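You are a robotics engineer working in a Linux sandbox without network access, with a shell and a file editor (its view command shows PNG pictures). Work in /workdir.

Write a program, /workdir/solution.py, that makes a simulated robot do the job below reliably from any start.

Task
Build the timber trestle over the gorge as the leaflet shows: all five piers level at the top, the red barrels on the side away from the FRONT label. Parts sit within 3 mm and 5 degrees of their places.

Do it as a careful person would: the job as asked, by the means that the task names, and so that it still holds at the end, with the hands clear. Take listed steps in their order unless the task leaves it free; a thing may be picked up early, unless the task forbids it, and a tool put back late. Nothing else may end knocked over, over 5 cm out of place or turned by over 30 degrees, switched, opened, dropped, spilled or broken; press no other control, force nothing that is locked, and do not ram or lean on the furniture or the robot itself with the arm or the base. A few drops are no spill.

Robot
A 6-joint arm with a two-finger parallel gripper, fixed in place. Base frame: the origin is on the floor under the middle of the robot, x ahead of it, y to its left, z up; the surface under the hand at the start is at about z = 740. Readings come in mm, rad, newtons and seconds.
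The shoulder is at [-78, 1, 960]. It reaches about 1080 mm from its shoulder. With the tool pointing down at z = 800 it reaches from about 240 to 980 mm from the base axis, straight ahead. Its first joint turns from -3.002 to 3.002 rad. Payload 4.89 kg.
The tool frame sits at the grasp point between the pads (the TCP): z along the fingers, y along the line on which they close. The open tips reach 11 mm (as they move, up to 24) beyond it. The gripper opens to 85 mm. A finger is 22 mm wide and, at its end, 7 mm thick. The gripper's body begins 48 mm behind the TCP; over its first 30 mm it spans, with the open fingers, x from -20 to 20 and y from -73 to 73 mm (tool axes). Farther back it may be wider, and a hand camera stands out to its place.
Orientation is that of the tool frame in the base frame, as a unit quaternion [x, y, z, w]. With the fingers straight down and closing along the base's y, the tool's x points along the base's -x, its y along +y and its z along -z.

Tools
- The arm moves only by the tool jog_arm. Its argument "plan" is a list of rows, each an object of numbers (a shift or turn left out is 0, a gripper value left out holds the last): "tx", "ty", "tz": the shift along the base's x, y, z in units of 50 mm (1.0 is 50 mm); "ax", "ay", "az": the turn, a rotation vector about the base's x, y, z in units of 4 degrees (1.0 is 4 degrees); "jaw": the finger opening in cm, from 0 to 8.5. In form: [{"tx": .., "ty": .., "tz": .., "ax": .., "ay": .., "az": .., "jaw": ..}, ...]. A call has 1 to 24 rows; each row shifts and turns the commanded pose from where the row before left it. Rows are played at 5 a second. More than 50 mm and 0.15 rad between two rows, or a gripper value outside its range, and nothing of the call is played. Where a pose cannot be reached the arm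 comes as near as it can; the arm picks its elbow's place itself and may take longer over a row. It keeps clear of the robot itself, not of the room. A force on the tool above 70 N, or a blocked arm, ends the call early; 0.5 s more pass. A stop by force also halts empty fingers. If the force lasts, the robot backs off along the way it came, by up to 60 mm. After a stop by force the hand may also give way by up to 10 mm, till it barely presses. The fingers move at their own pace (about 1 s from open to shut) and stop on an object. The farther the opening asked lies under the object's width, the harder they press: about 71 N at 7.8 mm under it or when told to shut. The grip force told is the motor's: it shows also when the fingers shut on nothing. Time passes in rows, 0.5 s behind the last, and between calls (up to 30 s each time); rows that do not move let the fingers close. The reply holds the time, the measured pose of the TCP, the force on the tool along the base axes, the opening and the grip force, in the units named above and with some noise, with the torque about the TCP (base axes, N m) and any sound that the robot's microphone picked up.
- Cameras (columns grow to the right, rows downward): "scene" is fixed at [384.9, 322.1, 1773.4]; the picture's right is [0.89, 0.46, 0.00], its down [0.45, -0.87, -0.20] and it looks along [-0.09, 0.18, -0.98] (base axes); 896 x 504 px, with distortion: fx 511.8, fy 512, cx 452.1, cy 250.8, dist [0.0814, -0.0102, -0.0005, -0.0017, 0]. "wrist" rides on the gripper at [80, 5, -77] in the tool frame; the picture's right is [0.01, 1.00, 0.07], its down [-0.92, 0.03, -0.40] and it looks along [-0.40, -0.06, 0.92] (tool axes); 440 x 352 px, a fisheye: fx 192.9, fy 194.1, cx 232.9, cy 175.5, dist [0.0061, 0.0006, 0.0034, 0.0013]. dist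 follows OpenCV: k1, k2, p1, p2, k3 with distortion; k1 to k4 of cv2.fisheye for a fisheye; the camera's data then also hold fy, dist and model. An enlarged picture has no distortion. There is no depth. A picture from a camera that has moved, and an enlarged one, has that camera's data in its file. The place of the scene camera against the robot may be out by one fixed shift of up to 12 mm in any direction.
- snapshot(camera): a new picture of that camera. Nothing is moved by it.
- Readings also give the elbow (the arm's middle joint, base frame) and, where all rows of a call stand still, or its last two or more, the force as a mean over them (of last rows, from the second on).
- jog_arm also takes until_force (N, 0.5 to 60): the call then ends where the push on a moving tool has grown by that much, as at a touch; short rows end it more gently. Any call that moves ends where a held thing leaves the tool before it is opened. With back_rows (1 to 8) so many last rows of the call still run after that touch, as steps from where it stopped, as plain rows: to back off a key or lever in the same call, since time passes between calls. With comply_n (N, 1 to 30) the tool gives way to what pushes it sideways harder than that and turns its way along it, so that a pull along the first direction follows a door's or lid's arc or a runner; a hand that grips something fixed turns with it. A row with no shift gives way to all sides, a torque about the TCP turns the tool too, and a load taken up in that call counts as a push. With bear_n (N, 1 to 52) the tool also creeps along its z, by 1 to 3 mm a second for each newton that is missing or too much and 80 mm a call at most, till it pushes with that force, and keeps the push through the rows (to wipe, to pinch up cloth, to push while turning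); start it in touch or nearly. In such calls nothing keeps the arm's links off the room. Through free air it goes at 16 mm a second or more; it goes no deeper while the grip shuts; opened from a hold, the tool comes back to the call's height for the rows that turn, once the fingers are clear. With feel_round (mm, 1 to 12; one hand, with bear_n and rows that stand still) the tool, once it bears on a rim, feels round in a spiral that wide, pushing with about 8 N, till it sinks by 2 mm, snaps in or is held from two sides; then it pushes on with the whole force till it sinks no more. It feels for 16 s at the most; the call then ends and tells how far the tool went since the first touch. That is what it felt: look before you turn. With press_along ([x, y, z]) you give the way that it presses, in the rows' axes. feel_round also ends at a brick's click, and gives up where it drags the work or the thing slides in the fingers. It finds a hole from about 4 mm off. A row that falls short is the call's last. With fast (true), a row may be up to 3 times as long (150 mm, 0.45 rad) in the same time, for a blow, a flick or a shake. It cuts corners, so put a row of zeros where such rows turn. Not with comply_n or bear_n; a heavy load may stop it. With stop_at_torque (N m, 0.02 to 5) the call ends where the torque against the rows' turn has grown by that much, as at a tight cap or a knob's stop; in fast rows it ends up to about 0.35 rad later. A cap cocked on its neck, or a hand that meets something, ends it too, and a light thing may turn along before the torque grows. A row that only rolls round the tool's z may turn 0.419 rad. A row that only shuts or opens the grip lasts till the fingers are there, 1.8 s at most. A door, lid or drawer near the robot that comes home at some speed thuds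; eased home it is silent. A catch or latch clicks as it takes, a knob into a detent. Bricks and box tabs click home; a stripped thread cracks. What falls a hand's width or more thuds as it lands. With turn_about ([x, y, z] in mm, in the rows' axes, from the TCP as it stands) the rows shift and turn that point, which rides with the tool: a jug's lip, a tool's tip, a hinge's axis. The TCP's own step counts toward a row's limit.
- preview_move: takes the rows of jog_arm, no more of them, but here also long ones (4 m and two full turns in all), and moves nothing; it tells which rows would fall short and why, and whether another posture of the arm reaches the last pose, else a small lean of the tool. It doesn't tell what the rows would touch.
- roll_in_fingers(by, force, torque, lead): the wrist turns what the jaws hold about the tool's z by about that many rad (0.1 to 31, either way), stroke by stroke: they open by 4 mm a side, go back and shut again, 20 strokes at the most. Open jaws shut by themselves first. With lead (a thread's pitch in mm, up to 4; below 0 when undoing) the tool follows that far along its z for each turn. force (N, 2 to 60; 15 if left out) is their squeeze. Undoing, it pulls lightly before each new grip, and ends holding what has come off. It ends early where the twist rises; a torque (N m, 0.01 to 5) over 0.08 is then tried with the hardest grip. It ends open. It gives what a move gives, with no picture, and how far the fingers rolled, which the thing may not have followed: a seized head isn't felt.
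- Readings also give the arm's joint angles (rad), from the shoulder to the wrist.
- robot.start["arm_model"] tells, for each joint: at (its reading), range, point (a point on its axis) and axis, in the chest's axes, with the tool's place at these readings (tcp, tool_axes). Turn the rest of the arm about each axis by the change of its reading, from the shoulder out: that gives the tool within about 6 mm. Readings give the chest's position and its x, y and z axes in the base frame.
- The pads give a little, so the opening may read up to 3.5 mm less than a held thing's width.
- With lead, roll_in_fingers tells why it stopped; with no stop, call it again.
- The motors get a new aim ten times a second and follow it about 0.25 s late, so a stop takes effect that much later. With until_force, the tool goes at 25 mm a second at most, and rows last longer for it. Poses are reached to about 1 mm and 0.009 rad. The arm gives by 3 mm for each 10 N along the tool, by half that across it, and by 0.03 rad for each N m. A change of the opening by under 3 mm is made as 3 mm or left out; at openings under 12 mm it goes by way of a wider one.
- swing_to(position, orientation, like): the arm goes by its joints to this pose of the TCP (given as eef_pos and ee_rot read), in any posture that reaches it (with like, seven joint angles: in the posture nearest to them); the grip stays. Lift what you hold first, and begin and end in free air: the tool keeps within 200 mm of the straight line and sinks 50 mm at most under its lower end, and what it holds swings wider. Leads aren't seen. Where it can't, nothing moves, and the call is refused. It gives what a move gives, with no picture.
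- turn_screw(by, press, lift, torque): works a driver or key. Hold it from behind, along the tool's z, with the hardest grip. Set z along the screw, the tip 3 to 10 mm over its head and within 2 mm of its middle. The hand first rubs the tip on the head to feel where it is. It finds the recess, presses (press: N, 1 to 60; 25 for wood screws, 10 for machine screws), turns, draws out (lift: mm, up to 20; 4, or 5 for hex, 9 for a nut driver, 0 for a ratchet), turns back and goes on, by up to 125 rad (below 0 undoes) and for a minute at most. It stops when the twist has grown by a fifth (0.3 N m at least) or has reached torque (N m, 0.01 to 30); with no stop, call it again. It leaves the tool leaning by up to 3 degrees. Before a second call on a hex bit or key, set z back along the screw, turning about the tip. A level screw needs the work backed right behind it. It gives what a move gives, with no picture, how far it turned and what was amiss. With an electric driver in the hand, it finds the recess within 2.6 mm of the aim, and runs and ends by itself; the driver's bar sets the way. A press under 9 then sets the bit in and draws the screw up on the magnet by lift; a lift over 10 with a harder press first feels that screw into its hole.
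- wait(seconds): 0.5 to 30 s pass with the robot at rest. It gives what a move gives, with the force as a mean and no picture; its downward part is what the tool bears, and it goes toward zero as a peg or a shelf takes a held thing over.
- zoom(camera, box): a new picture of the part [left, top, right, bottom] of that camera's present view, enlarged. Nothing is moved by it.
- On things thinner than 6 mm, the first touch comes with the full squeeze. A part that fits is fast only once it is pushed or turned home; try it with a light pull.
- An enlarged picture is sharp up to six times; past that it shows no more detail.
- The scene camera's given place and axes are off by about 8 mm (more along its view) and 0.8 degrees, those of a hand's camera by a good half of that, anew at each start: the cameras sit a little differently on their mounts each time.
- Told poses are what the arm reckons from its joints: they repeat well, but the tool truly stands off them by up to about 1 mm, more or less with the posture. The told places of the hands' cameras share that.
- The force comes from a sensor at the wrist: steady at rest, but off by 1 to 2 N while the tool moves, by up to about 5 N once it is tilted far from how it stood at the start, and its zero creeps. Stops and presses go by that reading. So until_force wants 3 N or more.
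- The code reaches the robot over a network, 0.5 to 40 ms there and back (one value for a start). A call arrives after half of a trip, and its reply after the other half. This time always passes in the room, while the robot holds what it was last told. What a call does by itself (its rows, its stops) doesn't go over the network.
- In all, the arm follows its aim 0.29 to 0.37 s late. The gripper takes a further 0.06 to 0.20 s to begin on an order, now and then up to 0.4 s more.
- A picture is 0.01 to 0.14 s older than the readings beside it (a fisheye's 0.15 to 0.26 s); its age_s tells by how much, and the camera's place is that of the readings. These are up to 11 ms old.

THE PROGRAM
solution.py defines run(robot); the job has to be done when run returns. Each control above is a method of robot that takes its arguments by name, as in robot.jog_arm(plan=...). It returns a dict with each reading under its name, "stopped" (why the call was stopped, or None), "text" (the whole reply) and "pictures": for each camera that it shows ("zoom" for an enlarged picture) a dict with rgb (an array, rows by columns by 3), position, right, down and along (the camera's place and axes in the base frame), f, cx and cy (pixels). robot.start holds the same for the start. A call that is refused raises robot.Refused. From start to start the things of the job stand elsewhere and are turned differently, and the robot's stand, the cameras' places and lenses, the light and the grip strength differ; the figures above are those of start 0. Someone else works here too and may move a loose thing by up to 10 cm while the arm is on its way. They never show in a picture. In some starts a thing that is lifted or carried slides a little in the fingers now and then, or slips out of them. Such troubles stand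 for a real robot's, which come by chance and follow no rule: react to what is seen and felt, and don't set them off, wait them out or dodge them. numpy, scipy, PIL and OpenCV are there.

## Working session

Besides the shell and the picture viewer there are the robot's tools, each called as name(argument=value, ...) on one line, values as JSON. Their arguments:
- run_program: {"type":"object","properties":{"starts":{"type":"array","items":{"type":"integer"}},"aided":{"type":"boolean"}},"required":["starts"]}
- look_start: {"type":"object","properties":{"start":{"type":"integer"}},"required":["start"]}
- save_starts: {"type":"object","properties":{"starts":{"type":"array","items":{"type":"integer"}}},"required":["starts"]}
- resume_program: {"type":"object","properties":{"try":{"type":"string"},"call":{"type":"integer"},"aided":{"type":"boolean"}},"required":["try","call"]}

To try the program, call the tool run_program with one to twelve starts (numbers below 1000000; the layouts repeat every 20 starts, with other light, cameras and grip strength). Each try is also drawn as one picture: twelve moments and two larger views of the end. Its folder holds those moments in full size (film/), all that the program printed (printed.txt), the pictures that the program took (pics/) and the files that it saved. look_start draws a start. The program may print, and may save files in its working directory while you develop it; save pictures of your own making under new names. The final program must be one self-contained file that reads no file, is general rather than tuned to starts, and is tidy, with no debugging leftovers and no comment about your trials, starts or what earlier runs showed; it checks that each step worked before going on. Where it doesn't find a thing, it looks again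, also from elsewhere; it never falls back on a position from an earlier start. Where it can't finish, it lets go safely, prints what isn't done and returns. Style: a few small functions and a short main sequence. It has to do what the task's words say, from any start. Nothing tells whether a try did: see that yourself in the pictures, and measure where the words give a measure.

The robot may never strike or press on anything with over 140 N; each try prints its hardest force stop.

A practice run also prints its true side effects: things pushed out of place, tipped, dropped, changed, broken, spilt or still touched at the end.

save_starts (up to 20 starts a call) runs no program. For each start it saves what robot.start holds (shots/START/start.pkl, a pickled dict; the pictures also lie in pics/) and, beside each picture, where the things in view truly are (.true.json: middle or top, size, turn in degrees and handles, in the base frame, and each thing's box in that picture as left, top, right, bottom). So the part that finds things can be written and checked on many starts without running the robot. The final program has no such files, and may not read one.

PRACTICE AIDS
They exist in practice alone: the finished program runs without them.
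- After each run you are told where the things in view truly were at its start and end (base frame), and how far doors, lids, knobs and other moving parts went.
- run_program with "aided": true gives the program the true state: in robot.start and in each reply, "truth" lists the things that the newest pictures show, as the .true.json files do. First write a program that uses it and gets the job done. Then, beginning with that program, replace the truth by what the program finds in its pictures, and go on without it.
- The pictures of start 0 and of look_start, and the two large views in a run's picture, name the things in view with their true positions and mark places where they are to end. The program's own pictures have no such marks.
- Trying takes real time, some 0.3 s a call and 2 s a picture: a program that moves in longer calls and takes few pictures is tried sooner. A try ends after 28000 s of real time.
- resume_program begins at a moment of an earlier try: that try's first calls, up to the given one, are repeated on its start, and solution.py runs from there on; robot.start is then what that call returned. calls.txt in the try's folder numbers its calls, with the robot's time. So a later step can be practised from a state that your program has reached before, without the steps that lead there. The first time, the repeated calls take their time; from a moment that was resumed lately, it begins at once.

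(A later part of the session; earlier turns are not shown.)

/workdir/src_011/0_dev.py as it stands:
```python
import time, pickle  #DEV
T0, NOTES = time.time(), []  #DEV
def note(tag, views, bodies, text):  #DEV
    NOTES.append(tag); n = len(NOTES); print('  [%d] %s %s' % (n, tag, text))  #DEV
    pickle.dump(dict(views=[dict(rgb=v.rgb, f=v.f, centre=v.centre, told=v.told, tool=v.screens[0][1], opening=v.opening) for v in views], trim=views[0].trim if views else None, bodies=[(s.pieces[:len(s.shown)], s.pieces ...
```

```bash
cd /workdir && cat > lg.sh <<'E'
#!/bin/bash
# lg.sh run 'from-regex' nlines
awk "/$2/{f=1} f" runs/$1/printed.txt | grep -v '\] gorge' | head -${3:-20} | tr -s ' ' | cut -c1-${4:-130}
E
chmod +x lg.sh; ./lg.sh 014_start0 '^stringer call' 8; echo; ./lg.sh 014_start25 '^stringer call' 22; echo; ./lg.sh 014_start28 '^stringer call' 45; echo; ./lg.sh 014_start23 '^stringer call' 16;  grep -H '!!' runs/014*/printed.txt
```

```text
stringer call 276 t 513
 plan: width 9.5 cost 4.3 lean 10 -> 10, to place [0. 0.]
 resting 0.85 free 0.85 [0. 0.1]
 [41] inspect n4 score 0.85 moved [0.2 0.1]
stringer: the fingers met something
 [42] survey 
missing [] [('barrel', [-301.0, -160.0, 9.0], 0, 0.88), ('barrel', [280.0, -141.0, 8.0], 0, 0.78), ('stringer', [-1.0, -140.0, 5.0
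stringer call 318 t 542

stringer call 255 t 485
 plan: width 9.6 cost 0.0 lean 0 -> 0, to place [0. 0.]
 resting 0.84 free 0.85 [0.1 0.2]
 [37] inspect n4 score 0.84 moved [0.9 0.3]
 width 9.6 of 9.6, force 28
 [38] held n4 3s score 0.87 slid [-0.2 0. 0.1] [ 0. -0.1 0. ]
 hover: off [0.9 1.5] down: off [ 0.6 0.4 -0.2] [-0.1 -0. -0.2] [-0.8, -0.4, 7.4] 
 [40] inspect n4 score 0.77 moved [1.3 1. ]
 miss [1. 1.]
stringer call 290 t 522
 plan: width 9.6 cost 4.5 lean 0 -> 0, to place [0. 0.]
 resting 0.67 free 0.67 [0.3 0.2]
 [42] inspect n4 score 0.67 moved [1.4 0.4]
 width 3.1 of 9.6, force 0
stringer: the fingers did not shut on it
 [43] survey 
missing [] [('barrel', [-323.0, -149.0, 10.0], 0, 0.86), ('barrel', [319.0, -159.0, 9.0], 0, 0.78), ('stringer', [252.0, -223.0, -
stringer call 333 t 547
 plan: width 9.6 cost 4.5 lean 1 -> 0, to place [0. 0.]
 resting 0.70 free 0.72 [0. 0.5]
 [44] inspect n4 score 0.70 moved [0.7 1.1]
 width 2.4 of 9.6, force 0

stringer call 266 t 486
 plan: width 9.6 cost 0.0 lean 0 -> 0, to place [0. 0.]
 resting 0.85 free 0.85 [0. 0.3]
 [39] inspect n4 score 0.85 moved [0.7 0.1]
 width 9.5 of 9.6, force 58
 [40] held n4 3s score 0.83 slid [-0.1 0.5 -2. ] [0.1 0.3 0. ]
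 hover: off [0.2 1.2] down: off [0.1 0.8 0.4] [-0. 0.4 -0. ] [0.1, -1.2, 5.7] 
 [42] inspect n4 score 0.79 moved [0.4 0.7]
 miss [0.5 0.7]
stringer call 301 t 525
 plan: width 9.6 cost 3.0 lean 0 -> 0, to place [0. 0.]
 resting 0.88 free 0.86 [0.1 0. ]
 [44] inspect n4 score 0.88 moved [0.6 0.1]
 width 9.5 of 9.6, force 60
 [45] held n4 3s score 0.78 slid [-7.2 -0. -1.3] [-0. 1.9 -0.1]
 hover: off [0.2 0.3] down: off [0.4 0.2 2. ] [ 0.1 -0.3 -0. ] [0.4, 0.0, 0.7] 13: the force o
 [47] held n4 3s score 0.79 slid [ 2. 0.3 -6.9] [0. 4.5 0.1]
 hover: off [0.1 0.5] down: off [-0.1 -0. 2.5] [ 0.3 0.1 -0.1] [1.7, 0.5, 0.8] 12: the force o
 [49] held n4 3s score 0.68 slid [ 0.4 0.2 -5.3] [0. 3.7 0. ]
 hover: off [1.4 0.8] down: off [-0.1 0.6 2.7] [ 0.1 0.1 -0. ] [0.7, -0.1, 0.8] 13: the force o
 [51] held n4 3s score 0.67 slid [-2.4 -0.3 -4.8] [-0. 3.9 -0. ]
 hover: off [2. 1.] down: off [-0.4 -0.3 1.7] [0.2 0.1 0. ] [0.5, 0.3, 1.6] 13: the force o
 [53] inspect n4 score 0.64 moved [7.6 3. ]
 miss [7.7 3. ]
stringer call 377 t 622
 plan: width 9.6 cost 3.0 lean 3 -> 0, to place [0. 0.]
 [55] inspect n4 score 0.77 moved [0.1 0.3]
 width 9.5 of 9.6, force 59
 [56] held n4 3s score 0.78 slid [ 2. 0.2 -0.1] [ 0. 1.4 -0. ]
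 hover: off [0.6 0.8] down: off [-0.5 -0.6 1.3] [0.1 0.4 0.3] [0.9, 0.6, 0.9] 13: the force o
 [58] inspect n4 score 0.76 moved [7.5 2.9]
 miss [7.5 2.9]
stringer call 412 t 654
 plan: width 9.6 cost 3.0 lean 3 -> 0, to place [0. 0.]
 [60] inspect n4 score 0.76 moved [0.4 0.2]
 width 9.5 of 9.6, force 60
 [61] held n4 3s score 0.79 slid [ 0.5 -0.3 -1. ] [-0. 1.9 -0.2]
 hover: off [0.6 0.8] down: off [ 0.1 -0. 1.2] [0. 0.1 0.2] [1.1, 0.3, 0.8] 13: the force o
 [63] inspect n4 score 0.75 moved [7.4 2.6]
 miss [7.4 2.6]
stringer call 447 t 686
 plan: width 9.6 cost 3.0 lean 3 -> 0, to place [0. 0.]
 [65] inspect n4 score 0.77 moved [0.5 0.3]
 width 9.5 of 9.6, force 58
 [66] held n4 3s score 0.82 slid [ 1.1 0.1 -0.4] [ 0. 1.7 -0.1]

stringer call 398 t 737
stringer: the hand cannot get at it
 [42] survey 
missing ['stringer'] [('barrel', [-321.0, -160.0, 9.0], 0, 0.86), ('barrel', [260.0, -83.0, 9.0], 0, 0.83), ('stringer', [-4.0, -8
stringer call 430 t 767
 plan: width 9.8 cost 4.5 lean 1 -> 0, to place [0. 0.]
 resting 0.92 free 0.92 [0.3 0.2]
 [43] inspect n4 score 0.92 moved [1.2 0.8]
 width 2.8 of 9.8, force 0
stringer: the fingers did not shut on it
 [44] survey 
missing [] [('barrel', [-321.0, -160.0, 9.0], 0, 0.86), ('barrel', [260.0, -83.0, 9.0], 0, 0.83), ('stringer', [-4.0, -82.0, 6.0],
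stringer call 473 t 806
stringer: the hand cannot get at it
 [45] survey 
missing [] [('barrel', [-321.0, -160.0, 9.0], 0, 0.89), ('barrel', [260.0, -83.0, 9.0], 0, 0.83), ('stringer', [-4.0, -82.0, 5.0],
runs/014_start22/printed.txt:  !! at [-134.    1.  188.] 0.0 41.0 None
runs/014_start23/printed.txt:  !! at [ -90. -122.  109.] 51.1 0.4 None
runs/014_start26/printed.txt:  !! at [  87. -112.  113.] 1.6 0.2 None
runs/014_start26/printed.txt:  !! at [ 55.  45. 133.] 13.9 46.1 None
runs/014_start26/printed.txt:  !! at [ 28.  41. 156.] 13.9 42.1 None
```

```bash
cd /workdir && ls && cat build.sh ed.py lg.sh && cat src/0_dev.py src/1_shapes.py src/2_vision.py
```

```text
P.pkl
P2.pkl
P3.pkl
P4.pkl
base.py
body.py
build.sh
collect.py
data
dev.py
ed.py
g1.py
g2.py
g3.py
g3lib.py
g4.py
g5.py
geo.py
lg.sh
mont.py
o1.txt
o2.txt
o3.txt
o4.txt
pics
runs
shots
show.py
sn.py
solution.py
src
src_011
start0
t1.py
t10.py
t2.py
t3.py
t4.py
t5.py
t6.py
t7.py
t8.py
t9.py
v
#!/bin/bash
cd /workdir
if [ "$1" = final ]; then cat src/[1-9]*.py | grep -v '#DEV' > solution.py; else cat src/[0-9]*.py > solution.py; fi
python3 -c "import ast;ast.parse(open('solution.py').read())" && wc -l solution.py
def sub(f,a,b):
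    f='/workdir/src/'+f; s=open(f).read(); assert s.count(a)==1,(f,a,s.count(a)); open(f,'w').write(s.replace(a,b))
def span(f,a,b,new):
    s=open('/workdir/src/'+f).read(); i=s.index(a); j=s.index(b,i) if b else len(s); open('/workdir/src/'+f,'w').write(s[:i]+new+s[j:])
#!/bin/bash
# lg.sh run 'from-regex' nlines
awk "/$2/{f=1} f" runs/$1/printed.txt | grep -v '\] gorge' | head -${3:-20} | tr -s ' ' | cut -c1-${4:-130}
import time, pickle  #DEV
T0, NOTES = time.time(), []  #DEV
def pack(views): return [dict(rgb=v.rgb, f=v.f, centre=v.centre, told=v.told, tool=v.screens[0][1], opening=v.opening) for v in views]  #DEV
def note(tag, views, site, before, seen, text, **more):  #DEV
    NOTES.append(tag); n = len(NOTES); print('  [%d] %s %s' % (n, tag, text))  #DEV
    state = dict(kit=site.kit, scale=site.scale, gorge=site.gorge.pose, loose=[(p.kind.name, p.pose) for p in site.loose], built=[(site.places.index(k), p.pose) for k, p in site.built.items()])  #DEV
    pickle.dump(dict(tag=tag, views=pack(views), trim=views[0].trim if views else None, state=state, kind=seen and seen.kind.name, before=before, seen=seen and seen.pose, **more), open('n%03d.pkl' % n, 'wb'))  #DEV
OPT = dict()  #DEV
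"""Builds the timber trestle over the gorge.

Every part is found by fitting its shape to the edges in hand-camera pictures. It is measured
again in the fingers, set down under a force limit and checked in its place.
Lengths are in mm; poses are 4x4 matrices. The kit's frame lies on the board under the middle of
the gorge, with x along the bridge and y away from the FRONT label.
"""
from collections import Counter
from dataclasses import dataclass, replace
from functools import cached_property, lru_cache
from itertools import product

import cv2
import numpy as np
from numpy.linalg import inv, norm
from scipy.optimize import linprog
from scipy.spatial import ConvexHull
from scipy.spatial.transform import Rotation


# ---------------------------------------------------------------- poses

def shift(x=0., y=0., z=0.):
    pose = np.eye(4)
    pose[:3, 3] = x, y, z
    return pose


def turn(x=0., y=0., z=0.):
    """The turn by a rotation vector in degrees."""
    pose = np.eye(4)
    pose[:3, :3] = cv2.Rodrigues(np.radians([x, y, z]))[0]
    return pose


def turn_of(pose):
    return Rotation.from_matrix(pose[:3, :3]).as_rotvec(degrees=True)


def yaw_of(pose):
    return np.degrees(np.arctan2(pose[1, 0] - pose[0, 1], pose[0, 0] + pose[1, 1]))


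def tilt_of(pose):
    return np.degrees(np.arctan2(norm(pose[:2, 2]), pose[2, 2]))


def apply(pose, points):
    return np.asarray(points) @ pose[:3, :3].T + pose[:3, 3]


def unit(vectors):
    return vectors / np.maximum(norm(vectors, axis=-1, keepdims=True), 1e-9)


def grid(*axes):
    return np.stack(np.meshgrid(*axes, indexing='ij'), -1).reshape(-1, len(axes)).astype(float)


X, Y, Z = np.eye(3)
DOWN = turn(y=180)
LOG = []  #DEV


# ---------------------------------------------------------------- shapes

class Solid:
    """A union of convex pieces with points along its edges; `plain` pieces only fill space."""

    def __init__(self, pieces, plain=(), scale=1., step=2.):
        self.pieces = [scale * piece for piece in (*pieces, *plain)]
        self.hulls = [ConvexHull(piece) for piece in self.pieces]
        self.shown, self.step = self.hulls[:len(pieces)], step
        planes = [np.unique(hull.equations.round(4), axis=0) for hull in self.hulls]
        self.planes = np.vstack(planes).astype(np.float32)
        self.faces = [slice(end - len(own), end) for own, end in zip(planes, np.cumsum([len(own) for own in planes]))]
        points = np.vstack(self.pieces)
        self.corners = points[ConvexHull(points).vertices]
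        self.middle = (points.min(0) + points.max(0)) / 2
        self.radius = norm(points - self.middle, axis=1).max()

    def heights(self, points):
        return self.planes[:, :3] @ points.T.astype(np.float32) + self.planes[:, 3:]

    def contains(self, points):
        heights = self.heights(points)
        return np.any([heights[faces].max(0) < 0 for faces in self.faces], 0)

    def hides(self, points, eye):
        """Which points have some of the solid between them and the eye."""
        near, far = self.heights(points) + .05, self.heights(eye[None]) + .05
        cut = near / np.where(near == far, 1e-6, near - far)
        enter, leave = cut * (near >= far), 1 + (cut - 1) * (near < far)
        return np.any([enter[faces].max(0, initial=0) < leave[faces].min(0, initial=1) for faces in self.faces], 0)

    @cached_property
    def edges(self):
        """Rows of a point, its edge's direction and the normals of the two faces beside it."""
        rows = []
        for hull in self.shown:
            for (face, k), other in np.ndenumerate(hull.neighbors):
                left, right = hull.equations[[face, other], :3]
                if face < other and left @ right < .9999:
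                    a, b = hull.points[np.delete(hull.simplices[face], k)]
                    count = round(norm(b - a) / self.step)
                    rows += [(a + (b - a) * (i + .5) / count, unit(b - a), left, right) for i in range(count)]
        rows = np.array(rows)
        at, _, left, right = rows.transpose(1, 0, 2)
        covered = np.c_[self.contains(at + .1 * left - .02 * right), self.contains(at + .1 * right - .02 * left)]
        nook = (covered.sum(1) == 1) & self.contains(at + np.where(covered[:, :1], .4 * left + right, left + .4 * right))
        rows[:, 2:][covered] *= -1
        return rows[nook | ~covered.any(1)]

    @cached_property
    def merit(self):
        """How much each edge point counts: more where few run its way, as at the ends of a beam."""
        way = abs(self.edges[:, 1]).argmax(1)
        return np.bincount(way)[way] ** -.6

    @cached_property
    def skin(self):
        """Rows of a point and its normal, spread over the faces."""
        corners = np.vstack([hull.points[hull.simplices] for hull in self.shown])
        normals = np.vstack([hull.equations[:, :3] for hull in self.shown])
        area = norm(np.cross(corners[:, 1] - corners[:, 0], corners[:, 2] - corners[:, 0]), axis=1)
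        random = np.random.default_rng(0)
        pick = random.choice(len(area), 500, p=area / area.sum())
        at = np.einsum('ij,ijk->ik', random.dirichlet(np.ones(3), len(pick)), corners[pick])
        return np.stack([at, normals[pick]], 1)[~self.contains(at + .1 * normals[pick])]

    @cached_property
    def points(self):
        return np.vstack([self.corners, self.edges[:, 0], self.skin[:, 0]])


def box(x, y, z):
    """A box from three ranges; a single number is half of a centred range."""
    return grid(*[(-side, side) if np.isscalar(side) else side for side in (x, y, z)])


def prism(xs, outline):
    return np.array([(x, y, z) for x in xs for y, z in outline], float)


def lathe(profile, sides):
    angles = np.arange(sides) * 2 * np.pi / sides
    return np.array([(r * np.cos(a), r * np.sin(a), z) for a in angles for r, z in profile])


def frame(x, width, length, profile):
    """Four mitred walls; the profile lists (inset, height)."""
    sides = [[(x + s * (width - d), e * (length - d), z) for d, z in profile for e in (-1, 1)] for s in (-1, 1)]
    ends = [[(x + e * (width - d), s * (length - d), z) for d, z in profile for e in (-1, 1)] for s in (-1, 1)]
    return list(np.array(sides + ends))


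def lugs(xs, z):
    """The three blocks that make the stringers' two notches."""
    return [prism(xs, [(a, z), (b, z), (a, z + 1.7), (b, z + 1.7), (a + 1.6, z + 4.6), (b - 1.6, z + 4.6)])
            for a, b in ((-27.1, -21.4), (-10.6, 10.6), (21.4, 27.1))]


# The kit at its nominal size. A pier's rank runs from 0 (shortest) to 4 (tallest).
SOCKET_X = (-112, 112, -56, 56, 0)
HOLDER_X = (305, -365, -305, 245, -245)
KEY_X, BANK_Z, CAP_Z, PIN_Y = 168, 66, 98, 47
BOARD = box(400, (-214.5, 95.5), (-9, 0))


def pier_height(rank):
    return 40 + 12 * rank


def pier_shape(rank):
    top, spread, platform = pier_height(rank), 1.68 * rank, rank in (2, 3)
    pieces = [box(4, (-36, 56 if platform else 36), (top - 6.7, top)), box(4.55, 41.7 + spread, (0, 10))]
    for side in (-1, 1):
        for high, low in ((27, 34.7 + spread), (11, 11)):
            post = [(side * y + d, z) for y, z in ((high, top - 6.7), (low, 10)) for d in (-3.2, 3.2)]
            pieces.append(prism((-3.2, 3.2), post))
        ends = np.array([(-side * 30, top - 9.9), (side * (36.6 + spread), 13.7)])
        across = unit(ends[1] - ends[0])[::-1] * (1.8, -1.8)
        pieces.append(prism((side * 3.2, side * 4.4), [*(ends + across), *(ends - across)]))
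    if platform:
        pieces += [box(10, (35, 59), (top, top + 3)), lathe([(2.2, 3), (2.2, 8.5), (1.2, 9.7)], 10) + (0, PIN_Y, top)]
    return pieces + lugs((-4, 4), top), []


def abutment_shape():
    wall = np.vstack([box((-13, -6), 29, (31.6, 45.5)), box((-13, -8), 29, (48.5,))])
    return [box(13, 29, (0, 31.6)), wall] + lugs((-1, 11), 32), [box(12.5, 28.5, (31, 32))]


def stringer_shape():
    return [prism((-173, 173), [(-5, 12), (5, 12), (-5, 1), (5, 1), (-4, 0), (4, 0)])], []


def deck_shape():
    ties = [box((x - 2.5, x + 2.5), 28.5, (5, 9.3)) for x in np.linspace(-84, 84, 19)]
    guards = [box(86.5, (side * 24.5, side * 28.5), (9.3, 12.8)) for side in (-1, 1)]
    rails = [box(86.4, (side * 15.9, side * 17.9), (9.3, 13.3)) for side in (-1, 1)]
    return ties + guards + rails + [box(78, 10.5, (0, 5))], []


def barrel_shape():
    return [lathe([(6.4, 0), (7.15, 4), (7.15, 15), (6.4, 19)], 20)], []


def gorge_shape():
    pieces, ground = [box(200, 57.8, (0, 11))], [(-153, BANK_Z), (153, BANK_Z)]
    for rank, x in enumerate(SOCKET_X):
        floor = CAP_Z - pier_height(rank)
        profile = [(0, floor), (0, floor + 9), (1.9, floor + 9), (3.3, floor + 7.5), (3.3, floor)]
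        pieces += frame(x, 8, 45.2 + 1.68 * rank, profile)
        ground += [(x - 9, floor + 2), (x + 9, floor + 2)]
    for side in (-1, 1):
        key = np.vstack([box(4, 14, (0, 5)), box(2.8, 12.8, (6.3,))]) + (side * KEY_X, 0, BANK_Z)
        pieces += [key, box((side * 153.3, side * 198.7), 56.5, (11, BANK_Z + .2))]
    ground.sort()
    slopes = [np.vstack([box((x,), 56.5, (0, z)) for x, z in pair]) for pair in zip(ground, ground[1:])]
    return pieces, slopes


def holders_shape():
    profile = [(0, 0), (0, 8), (3, 8), (3, 0)]
    return [wall for rank, x in enumerate(HOLDER_X) for wall in frame(x, 9, 46.3 + 1.68 * rank, profile)], []


def tip_reach(opening):
    """How far the finger tips lie beyond the TCP."""
    return np.sqrt(57 ** 2 - (opening / 2 - 6) ** 2) - 32.8


@lru_cache(None)
def hand_solid(opening):
    """The gripper and its cameras in the tool frame, for a whole number of mm between the pads."""
    y, z = opening / 2, tip_reach(opening)
    knuckle = box(19.5, (y + 1, y + 31), (z - 56, z - 39))
    finger = [box(11, (y, y + 7), (z - 39, z)), box(8, (y + 7, y + 15), (z - 39, z - 6)),
              np.vstack([knuckle, box(19.5, (6, 68), (-98, -82))])]
    body = [box(20, 38, (-95, -48)), lathe([(44, -85), (44, -150)], 8), lathe([(55, -150), (55, -260)], 8)]
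    cameras = [np.vstack([box((66, 104), (-10, 20), (-108, -69)), box((35,), 8, (-135, -115))]),
               box((-72, -30), 20, (-128, -82))]
    return Solid(finger + [piece * (1, -1, 1) for piece in finger] + body + cameras, step=3.)


@lru_cache(None)
def hand_screen(opening):
    """The pieces of the hand that stand in its own camera's view."""
    return Solid(hand_solid(opening).pieces[:7])


# ---------------------------------------------------------------- seeing

def sample(image, pixels):
    pixels = pixels.astype(np.float32)
    return cv2.remap(image, pixels[..., 0], pixels[..., 1], cv2.INTER_LINEAR, borderMode=cv2.BORDER_REPLICATE)


def edge_tensor(rgb):
    """Each pixel's gradient products xx, xy and yy."""
    image = cv2.GaussianBlur(np.sqrt(rgb.astype(np.float32) + 8), (0, 0), .6)
    gx, gy = cv2.Scharr(image, -1, 1, 0) / 32, cv2.Scharr(image, -1, 0, 1) / 32
    return cv2.GaussianBlur(np.stack([(gx * gx).sum(2), (gx * gy).sum(2), (gy * gy).sum(2)], -1), (0, 0), .7)


def edge_energy(tensor, tx, ty):
    """The squared strength of edges that run along the unit direction (tx, ty)."""
    along = tensor[..., 0] * tx * tx + 2 * tensor[..., 1] * tx * ty + tensor[..., 2] * ty * ty
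    return np.maximum(tensor[..., 0] + tensor[..., 2] - 6 * along, 0)


class View:
    """An undistorted picture. `trim` is the camera's true pose in the frame of its told one."""

    def __init__(self, picture, trim=np.eye(4), screens=()):
        self.rgb, self.f, self.trim, self.screens = picture['rgb'], picture['f'], trim, list(screens)
        self.centre = np.array([picture['cx'], picture['cy']]) - .5
        axes = np.transpose([picture['right'], picture['down'], picture['along']])
        self.told = shift(*picture['position']) @ turn(*turn_of(axes))
        self.tensor = edge_tensor(self.rgb)
        self.noise = .04 + 6 * np.percentile(self.tensor[..., 0] + self.tensor[..., 2], 30)
        self.tensor /= self.noise

    @property
    def pose(self):
        return self.told @ self.trim

    @property
    def eye(self):
        return self.pose[:3, 3]

    def unhidden(self, screens):
        """The mask of the pixels that show none of the (solid, pose) screens."""
        mask = np.ones(self.rgb.shape[:2], np.uint8)
        for solid, pose in (*self.screens, *screens):
            for piece in solid.pieces:
                outline = self.project(apply(pose, piece)).clip(-2e4, 2e4).round().astype(np.int32)
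                cv2.fillConvexPoly(mask, cv2.convexHull(outline), 0)
        return mask

    def project(self, points):
        local = apply(inv(self.pose), points)
        return local[..., :2] / np.maximum(local[..., 2:], 1) * self.f + self.centre

    def frames(self, points):
        pixels = self.project(points)
        return ((pixels > 2) & (pixels < np.array(self.rgb.shape[1::-1]) - 3)).all(-1)

    def sees(self, points, screens=(), among=True):
        """Which points are in the picture and behind none of the (solid, pose) screens."""
        seen, eye = self.frames(points) & among, self.eye
        rays = unit(points - eye)
        for solid, pose in (*self.screens, *screens) if seen.any() else ():
            middle = apply(pose, solid.middle) - eye
            near = seen & (middle @ middle - (rays @ middle) ** 2 < solid.radius ** 2)
            if near.any():
                seen[near] = ~solid.hides(apply(inv(pose), points[near]), apply(inv(pose), eye))
        return seen

    def outline(self, solid, pose, screens):
        """The numbers of the solid's edge points that should show in the picture."""
        at = apply(pose, solid.edges[:, 0])
        index = np.flatnonzero(self.frames(at))
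        sight = unit(apply(inv(pose), self.eye) - solid.edges[index, 0])
        along, left, right = np.einsum('ijk,ik->ji', solid.edges[index, 1:], sight)
        sharp = (solid.edges[index, 2] * solid.edges[index, 3]).sum(1) < .75
        index = index[((left * right < 0) | (left > 0) & (right > 0) & sharp) & (abs(along) < .96)]
        index = index[::len(index) // 700 + 1]
        return index[self.sees(at[index], [(solid, pose), *screens])]

    def on_level(self, pixels, z):
        rays = np.c_[(pixels - self.centre) / self.f, np.ones(len(pixels))] @ self.pose[:3, :3].T
        return self.eye + rays * ((z - self.eye[2]) / rays[:, 2:])


def edges_near(view, at, along, normal, blur):
    """For each edge point: its tolerance, and the offsets along its normal and the strengths of the
    picture's edges near it."""
    pixels = view.project(at)
    across, tangent = view.project(at + normal) - pixels, unit(view.project(at + .1 * along) - pixels)
    pixel = 1 / np.median(norm(across, axis=1))
    blur, step = np.maximum(blur, pixel), .7 * pixel
    reach = int(3.5 * blur.max() / step) + 1
    offsets = step * np.arange(-reach, reach + 1)
    tensor = sample(view.tensor, pixels[:, None] + offsets[:, None] * across[:, None])
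    energy = edge_energy(tensor, tangent[:, :1], tangent[:, 1:])
    before, here, after = energy[:, :-2], energy[:, 1:-1], energy[:, 2:]
    strength = ((here > before) & (here >= after)) * here / (here + 1)
    offset = offsets[1:-1] + step * np.clip((before - after) / np.minimum(before - 2 * here + after, -1e-9), -1, 1) / 2
    best = np.argpartition(-strength * np.exp(-(offset / blur[:, None]) ** 2 / 8), 5, axis=1)[:, :5]
    return blur, np.take_along_axis(offset, best, 1), np.take_along_axis(strength, best, 1)


def fit(solid, pose, views, spread, blurs=(3, 2, 1.2, .7, .4), screens=(), axes=np.eye(4)):
    """Moves a solid onto the pictures' edges; gives its pose and the share of its edges found, each
    counted by how much the pose hangs on it.

    `spread` is how far it may be off: three shifts and three turns (degrees) along `axes`, and
    optionally its size (per cent) and six more for the camera's trim, which is changed in place."""
    if not views:
        return pose, 0.
    spread, trim = np.array(spread, float), views[0].trim.copy()
    count, state = len(spread), np.zeros(13)
    pivot = shift(*apply(pose, solid.middle)) @ turn(*turn_of(axes))
    start, corners = inv(pivot) @ pose, np.inf
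    for blur in blurs:
        if abs(apply(pose, solid.corners) - corners).max() > 1.5:
            outlines, corners = [view.outline(solid, pose, screens) for view in views], apply(pose, solid.corners)
        rows = []
        for view, index in zip(views, outlines):
            if len(index):
                at, along = apply(pose, solid.edges[index, 0]), unit(solid.edges[index, 1] @ pose[:3, :3].T)
                normal, lever, camera = unit(np.cross(at - view.eye, along)), at - apply(pose, solid.middle), view.pose[:3, :3]
                slopes = np.c_[normal @ pivot[:3, :3], np.radians(np.cross(lever, normal)) @ pivot[:3, :3],
                               (lever * normal).sum(1) / 100,
                               -normal @ camera, -np.radians(np.cross(at - view.eye, normal)) @ camera][:, :count]
                doubt = np.minimum(norm(slopes * spread, axis=1), blur)
                rows.append((slopes, *edges_near(view, at, along, normal, doubt)))
        if sum(len(row[0]) for row in rows) < 12:
            return pose, 0.
        slopes, width, offset, strength = map(np.concatenate, zip(*rows))
        change = np.zeros(count)
        for _ in range(10):
            odds = strength * np.exp(-((offset - (slopes @ change)[:, None]) / width[:, None]) ** 2 / 2)
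            weight = min(.3, 3 / len(slopes) ** .5) / width ** 2 / (odds.sum(1) + .3)
            change = np.linalg.solve(slopes.T * (weight * odds.sum(1)) @ slopes + np.diag(spread ** -2),
                                     slopes.T @ (weight * (odds * offset).sum(1)) - state[:count] / spread ** 2)
        state[:count] += change
        pose = pivot @ shift(*state[:3]) @ turn(*state[3:6]) @ np.diag([1 + state[6] / 100] * 3 + [1]) @ start
        views[0].trim[:] = trim @ shift(*state[7:10]) @ turn(*state[10:])
    leverage = (slopes @ inv(slopes.T @ slopes + np.diag(spread ** -2)) * slopes).sum(1)
    return pose, np.average(odds.max(1), weights=leverage)


class EdgeMap:
    """The edges seen from one place, by direction, laid out on the level planes of a frame."""

    def __init__(self, views, frame, low, high, cell, screens=()):
        self.frame, self.cell = frame @ shift(*low), cell
        self.size = tuple((np.subtract(high, low) / cell).astype(int).tolist())
        self.eye, self.layers = apply(inv(self.frame), views[0].eye), {}
        fine, angles = (2 * self.size[0], 2 * self.size[1]), np.arange(12) * np.pi / 12
        self.edges, square = np.zeros((12, *self.size[::-1]), np.float32), grid((4, 400), (4, 400))
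        for view in views:
            spots = apply(inv(self.frame), view.on_level(square, frame[2, 3]))[:, :2] / cell * 2 + .5
            warp = cv2.getPerspectiveTransform(square.astype(np.float32), spots.astype(np.float32))
            tensor = edge_tensor(cv2.warpPerspective(view.rgb, warp, fine)) / view.noise
            tensor *= cv2.erode(cv2.warpPerspective(view.unhidden(screens), warp, fine), np.ones((7, 7)))[..., None]
            for edges, angle in zip(self.edges, angles):
                energy = edge_energy(tensor, float(np.cos(angle)), float(np.sin(angle)))
                strength = cv2.GaussianBlur(cv2.dilate(energy / (energy + 1), None), (0, 0), 1)
                np.maximum(edges, cv2.resize(strength, self.size, interpolation=cv2.INTER_AREA), out=edges)
        self.edges -= [.5 * cv2.blur(edges, (11, 11)) for edges in self.edges]

    def layer(self, z, direction):
        if (z, direction) not in self.layers:
            size = 1 - z / self.eye[2]
            warp = np.c_[size * np.eye(2), self.eye[:2] / self.cell * (1 - size) + 120]
            self.layers[z, direction] = cv2.warpAffine(self.edges[direction], warp, (self.size[0] + 240, self.size[1] + 240))
        return self.layers[z, direction]

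    def search(self, solid, rest, yaws, count):
        """The best few (score, pose) of a solid that lies in the pose `rest`, turned within `yaws`."""
        at, along = apply(rest, solid.edges[:, 0]), solid.edges[:, 1] @ rest[:3, :3].T
        on_top = (abs(along[:, 2]) < .3) & ~solid.hides(solid.edges[:, 0], apply(inv(rest), (3, 2, 3000)))
        pick = np.searchsorted(np.cumsum(solid.merit * on_top), np.arange(.5, 90) / 90 * (solid.merit @ on_top))
        at, slant = at[pick], np.degrees(np.arctan2(along[pick, 1], along[pick, 0]))
        heights, (width, height) = (3 * (at[:, 2] / 3).round()).tolist(), self.size
        best, best_yaw = np.zeros((2, height, width), np.float32)
        for yaw in np.arange(*yaws, np.degrees(1.5 * self.cell / norm(at[:, :2], axis=1).max())):
            cells = ((apply(turn(z=yaw), at)[:, :2] / self.cell).round().astype(int) + 120).tolist()
            total = np.zeros_like(best)
            for (x, y), z, direction in zip(cells, heights, ((slant + yaw) / 15).round().astype(int) % 12):
                total += self.layer(z, direction)[y:y + height, x:x + width]
            best_yaw[total > best], best = yaw, np.maximum(best, total)
        peaks = np.argwhere((best == cv2.dilate(best, np.ones((9, 9)))) & (best > 0))
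        return [(best[y, x] / len(at), self.frame @ shift(x * self.cell, y * self.cell) @ turn(z=best_yaw[y, x]) @ rest)
                for y, x in sorted(peaks, key=lambda peak: -best[tuple(peak)])[:count]]
```

```bash
cd /workdir && cat src/3_arm.py src/4_kit.py
```

```text
# ---------------------------------------------------------------- the arm

class Trouble(Exception):
    """A step did not work out."""


SHOULDER, ARM_LENGTH, SIDE_OFFSET, WRIST_LINK, HAND_LENGTH = np.array([60., 0., 960.]), 817, 134, 100, 242


def wrist_joints(tool):
    """The places of the wrist's joints from the hand inward, and the heading of the arm's first joint."""
    hand = tool[:3, 3] - HAND_LENGTH * tool[:3, 2]
    x, y, _ = hand - SHOULDER
    heading = np.arctan2(y, x) - np.arcsin(min(SIDE_OFFSET / np.hypot(x, y), 1))
    side = np.array([-np.sin(heading), np.cos(heading), 0])
    middle = hand - WRIST_LINK * unit(np.cross(tool[:3, 2], side))
    return np.array([hand, middle, middle - SIDE_OFFSET * side]), np.degrees(heading)


def posture(tool):
    """The tool's lean from straight down (a rotation vector), its yaw within the wrist's range, and
    what is left of the wrist's range (degrees) and of the arm's stretch (mm)."""
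    lean = unit(np.array([tool[1, 2], -tool[0, 2], 0])) * tilt_of(tool @ DOWN)
    (hand, middle, forearm), heading = wrist_joints(tool)
    roll = np.degrees(np.arctan2((middle - hand) @ tool[:3, 1], (middle - hand) @ tool[:3, 0]))
    yaw = heading + roll + (yaw_of(turn(*-lean) @ tool @ DOWN) - heading - roll + 180) % 360 - 180
    span = forearm - SHOULDER
    return lean, yaw, 168 - abs(roll), min(ARM_LENGTH - 8 - norm(span), norm(span[:2]) - 130)


def reachable(tool):
    return min(posture(tool)[2:]) > 0


def path(start, end, step=35., swing=7.):
    """Poses along a straight line from start to end that turn the way the wrist can."""
    (lean0, yaw0), (lean1, yaw1) = posture(start)[:2], posture(end)[:2]
    way = end[:3, 3] - start[:3, 3]
    count = int(max(norm(way) / step, (abs(yaw1 - yaw0) + norm(lean1 - lean0)) / swing)) + 1
    return [shift(*start[:3, 3] + t * way) @ turn(*lean0 + t * (lean1 - lean0)) @ turn(z=yaw0 + t * (yaw1 - yaw0)) @ DOWN
            for t in np.linspace(0, 1, count + 1)]


def within_reach(tool):
    """The pose, moved level towards the middle of the arm's range until the arm gets there."""
    outward = tool[:2, 3] - SHOULDER[:2]
    step = 10 * unit(outward) * np.sign(550 - norm(outward))
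    poses = (shift(*k * step) @ tool for k in range(45))
    return next((pose for pose in poses if posture(pose)[3] > 8), tool)


class Arm:
    """Moves the tool to poses and takes pictures. `aim` is the commanded pose."""

    def __init__(self, robot):
        self.robot, self.reading = robot, robot.start
        self.calls = 0  #DEV
        self.aim, self.lens, self.trim = self.tool, robot.start['pictures']['wrist'], np.eye(4)
        self.mount = inv(self.tool) @ View(self.lens).told

    @property
    def tool(self):
        return shift(*self.reading['eef_pos']) @ turn(*Rotation.from_quat(self.reading['ee_rot']).as_rotvec(degrees=True))

    @property
    def opening(self):
        return self.reading['gripper_width']

    def play(self, rows, goal, **options):
        """Plays rows that lead to the goal; gives why the arm stopped short, or None."""
        stop = None
        while rows and not stop:
            self.reading, rows = self.robot.jog_arm(plan=rows[:24], **options), rows[24:]
            stop = self.reading['stopped']
            self.calls += 1  #DEV
        if not stop and norm((self.tool - goal)[:3, 3]) > 8:
            stop = 'the arm fell short'
        self.aim = self.tool if stop else goal
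        return stop

    def move(self, *goals, step=35., **options):
        poses = [self.aim]
        for goal in goals:
            if not np.allclose(poses[-1], goal):
                poses += path(poses[-1], goal, step)[1:]
        steps = [np.r_[(b - a)[:3, 3] / 50, turn_of(b @ inv(a)) / 4] for a, b in zip(poses, poses[1:] + poses[-1:])]
        rows = [dict(zip(('tx', 'ty', 'tz', 'ax', 'ay', 'az'), row.tolist())) for row in steps]
        return self.play(rows, goals[-1], **options)

    def go(self, *goals, **options):
        """A move that has to arrive."""
        if stop := self.move(*goals, **options):
            raise Trouble(stop)

    def home_in(self, *goals):
        """Goes through poses, making up at each for what the play in the joints left it off by at the last."""
        for goal in goals:
            self.aim = self.tool
            self.go(goal, step=15.)

    def holds(self, width):
        return -3.8 < self.opening - width < 1.3

    def jaws(self, opening):
        self.play([{'jaw': float(np.clip(opening, 0, 85)) / 10}, {'tx': 0}, {'tx': 0}], self.aim)

    def zoom(self, low, high):
        """A picture of the directions between two points of the plane 1 ahead of the camera."""
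        lens, wanted = self.lens, np.array([low, high])
        focal, centre, asked = np.array([lens['f'], lens['fy']]), np.array([lens['cx'], lens['cy']]), wanted
        for _ in range(8):
            angles = unit(asked) * np.arctan(norm(asked, axis=1, keepdims=True))
            corners = grid(*angles.T)
            corners = unit(corners) * np.tan(np.minimum(norm(corners, axis=1, keepdims=True), 1.3))
            asked = asked + .6 * (wanted - (corners.min(0), corners.max(0)))
        size = np.array(lens['rgb'].shape[1::-1])
        pixels = np.clip(angles * focal + centre, [[0], [20]], [size - 20, size])
        picture = self.robot.zoom(camera='wrist', box=pixels.ravel().tolist())['pictures']['zoom']
        self.calls += 1; v = View(picture, self.trim, [(hand_screen(round(self.opening)), self.tool)]); v.opening = round(self.opening); return v  #DEV
        return View(picture, self.trim, [(hand_screen(round(self.opening)), self.tool)])

    def look(self, points, span=.8, margin=.08):
        """Pictures that cover the points, each at most `span` wide on the plane 1 ahead."""
        local = apply(inv(self.tool @ self.mount @ self.trim), points)
        spots = local[:, :2] / np.maximum(local[:, 2:], 1)
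        spots = spots[norm(spots / (1.25, 1.1), axis=1) < 1]
        if not len(spots):
            return []
        low, extent = spots.min(0), np.ptp(spots, axis=0) + 1e-6
        cells = ((spots - low) / extent * np.ceil(extent / span)).astype(int)
        groups = [spots[(cells == cell).all(1)] for cell in np.unique(cells, axis=0)]
        return [self.zoom(group.min(0) - margin, group.max(0) + margin)
                for group in groups if len(group) > .04 * len(spots)]


# ---------------------------------------------------------------- finding the kit

TABLE_Z = 740    # roughly; the true height is measured


def station(kit, x, y, z, yaw, lean):
    """A tool pose to look from, given in the kit's frame."""
    return within_reach(shift(*kit[:3, 3]) @ turn(z=yaw_of(kit)) @ shift(x, y, z) @ turn(z=yaw) @ turn(y=-lean) @ DOWN)


def search_gorge(views, frame, reach, yaws, cell):
    """The score, pose and scale of the gorge's best match in pictures taken from one place."""
    edges = EdgeMap(views, frame, -np.array(reach), reach, cell)
    return max(((*found, scale) for scale in (.89, .92, .95, .98, 1.01, 1.04)
                for found in edges.search(Solid(*gorge_shape(), scale, 6.), np.eye(4), yaws, 1)),
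               key=lambda found: found[0], default=(0, frame, 1))


def spot_gorge(arm, aside):
    """The gorge's score and rough pose in the scene camera, with the arm swung aside by so many degrees."""
    height, width = arm.robot.start['pictures']['scene']['rgb'].shape[:2]
    x, y, _ = arm.robot.start['eef_pos']
    ahead = turn(z=np.degrees(np.arctan2(y, x)))
    if aside:
        arm.go(shift(z=max(1080 - arm.aim[2, 3], 0)) @ arm.aim, turn(z=aside) @ ahead @ shift(400, 0, 1080) @ DOWN)
    view = View(arm.robot.zoom(camera='scene', box=[0, 0, width, height])['pictures']['zoom'])
    score, pose, _ = search_gorge([view], ahead @ shift(650, 0, TABLE_Z + 9) @ turn(z=-90), (750, 500), (-90, 90), 3.)
    return score, pose @ turn(z=180 * (pose[:2, 1] @ pose[:2, 3] < 0))


def measure_gorge(arm, rough):
    """The gorge's pose, scale and share of edges found. Seeing it from all sides also trims the hand camera."""
    gorge, points = Solid(*gorge_shape(), step=4.), grid(np.arange(-200, 201, 20), (-55, 55), (20, 66))
    arm.trim[:] = np.eye(4)
    arm.go(shift(z=max(1050 - arm.aim[2, 3], 0)) @ arm.aim, station(rough, 0, -10, 300, 90, 0))
    views = arm.look(apply(rough, points * (1.2, 1.5, 1)), span=.7)
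    _, pose, scale = search_gorge(views, rough, (340, 200), (-10, 10), 2.)
    fits = [fit(gorge, pose @ turn(z=yaw) @ np.diag([scale] * 3 + [1]), views, (5, 5, 10, .6, .6, 2), (2, 1, .5))
            for yaw in (0, 180)]
    pose, eye = max(fits, key=lambda result: result[1])[0], views[0].eye
    pose = shift(*pose[:3, 3]) @ turn(z=yaw_of(pose)) @ np.diag([scale] * 3 + [1])
    guesses = [shift(*eye) @ np.diag([size] * 3 + [1]) @ shift(*-eye) @ pose for size in np.arange(.92, 1.09, .015)]
    for place in ((-70, -70, 220, 55, 15), (-70, -10, 210, 5, 0), (-210, 0, 220, 90, -15), (0, -130, 170, 90, 28),
                  (210, -10, 220, 90, -5), (70, -20, 200, 178, 0)):
        arm.go(station(pose, *place))
        views += arm.look(apply(pose, points), margin=.03)
        fits = [fit(gorge, guess, views, (3, 3, 3, .01, .01, 1), (3, 2, 1.5)) for guess in guesses]
        pose, support = fit(gorge, max(fits, key=lambda result: result[1])[0], views,
                            (5, 5, 5, .005, .005, 1, 1, 3, 3, 3, .4, .4, .4), (4, 3, 2, 1.2, .7, .5))
        guesses = [pose]
    return shift(*pose[:3, 3]) @ turn(z=yaw_of(pose)), norm(pose[:3, 0]), support


def find_kit(arm):
    """The kit's pose and scale."""
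    for aside, least in ((0, .46), (-30, .42), (30, .35), (-50, 0)):
        score, rough = spot_gorge(arm, aside)
        print('spot', aside, score)  #DEV
        if score > least:
            pose, scale, support = measure_gorge(arm, rough)
            print('gorge support', support)  #DEV
            if support > .5:
                return pose, scale
    raise Trouble('the gorge was not found')


def survey(arm, kit, count):
    """Pictures of the board and the table around it, by station; each spot shows from two or more.
    Each survey, by its count, looks from other places."""
    stations, reach = [], 560 + 60 * (count > 0)
    for k, x in enumerate(np.linspace(400, -400, 6) + (0, 40, -40)[count % 3]):
        y = (-105, -10)[(k + count) % 2]
        arm.go(station(kit, x, y, 310, 90, -8 - y / 10))
        area = grid(np.linspace(max(x - 240, -reach), min(x + 240, reach), 13), np.linspace(260 - reach, 170, 13), (0,))
        stations.append(arm.look(apply(kit, area), span=.85, margin=.06))
    return stations
```

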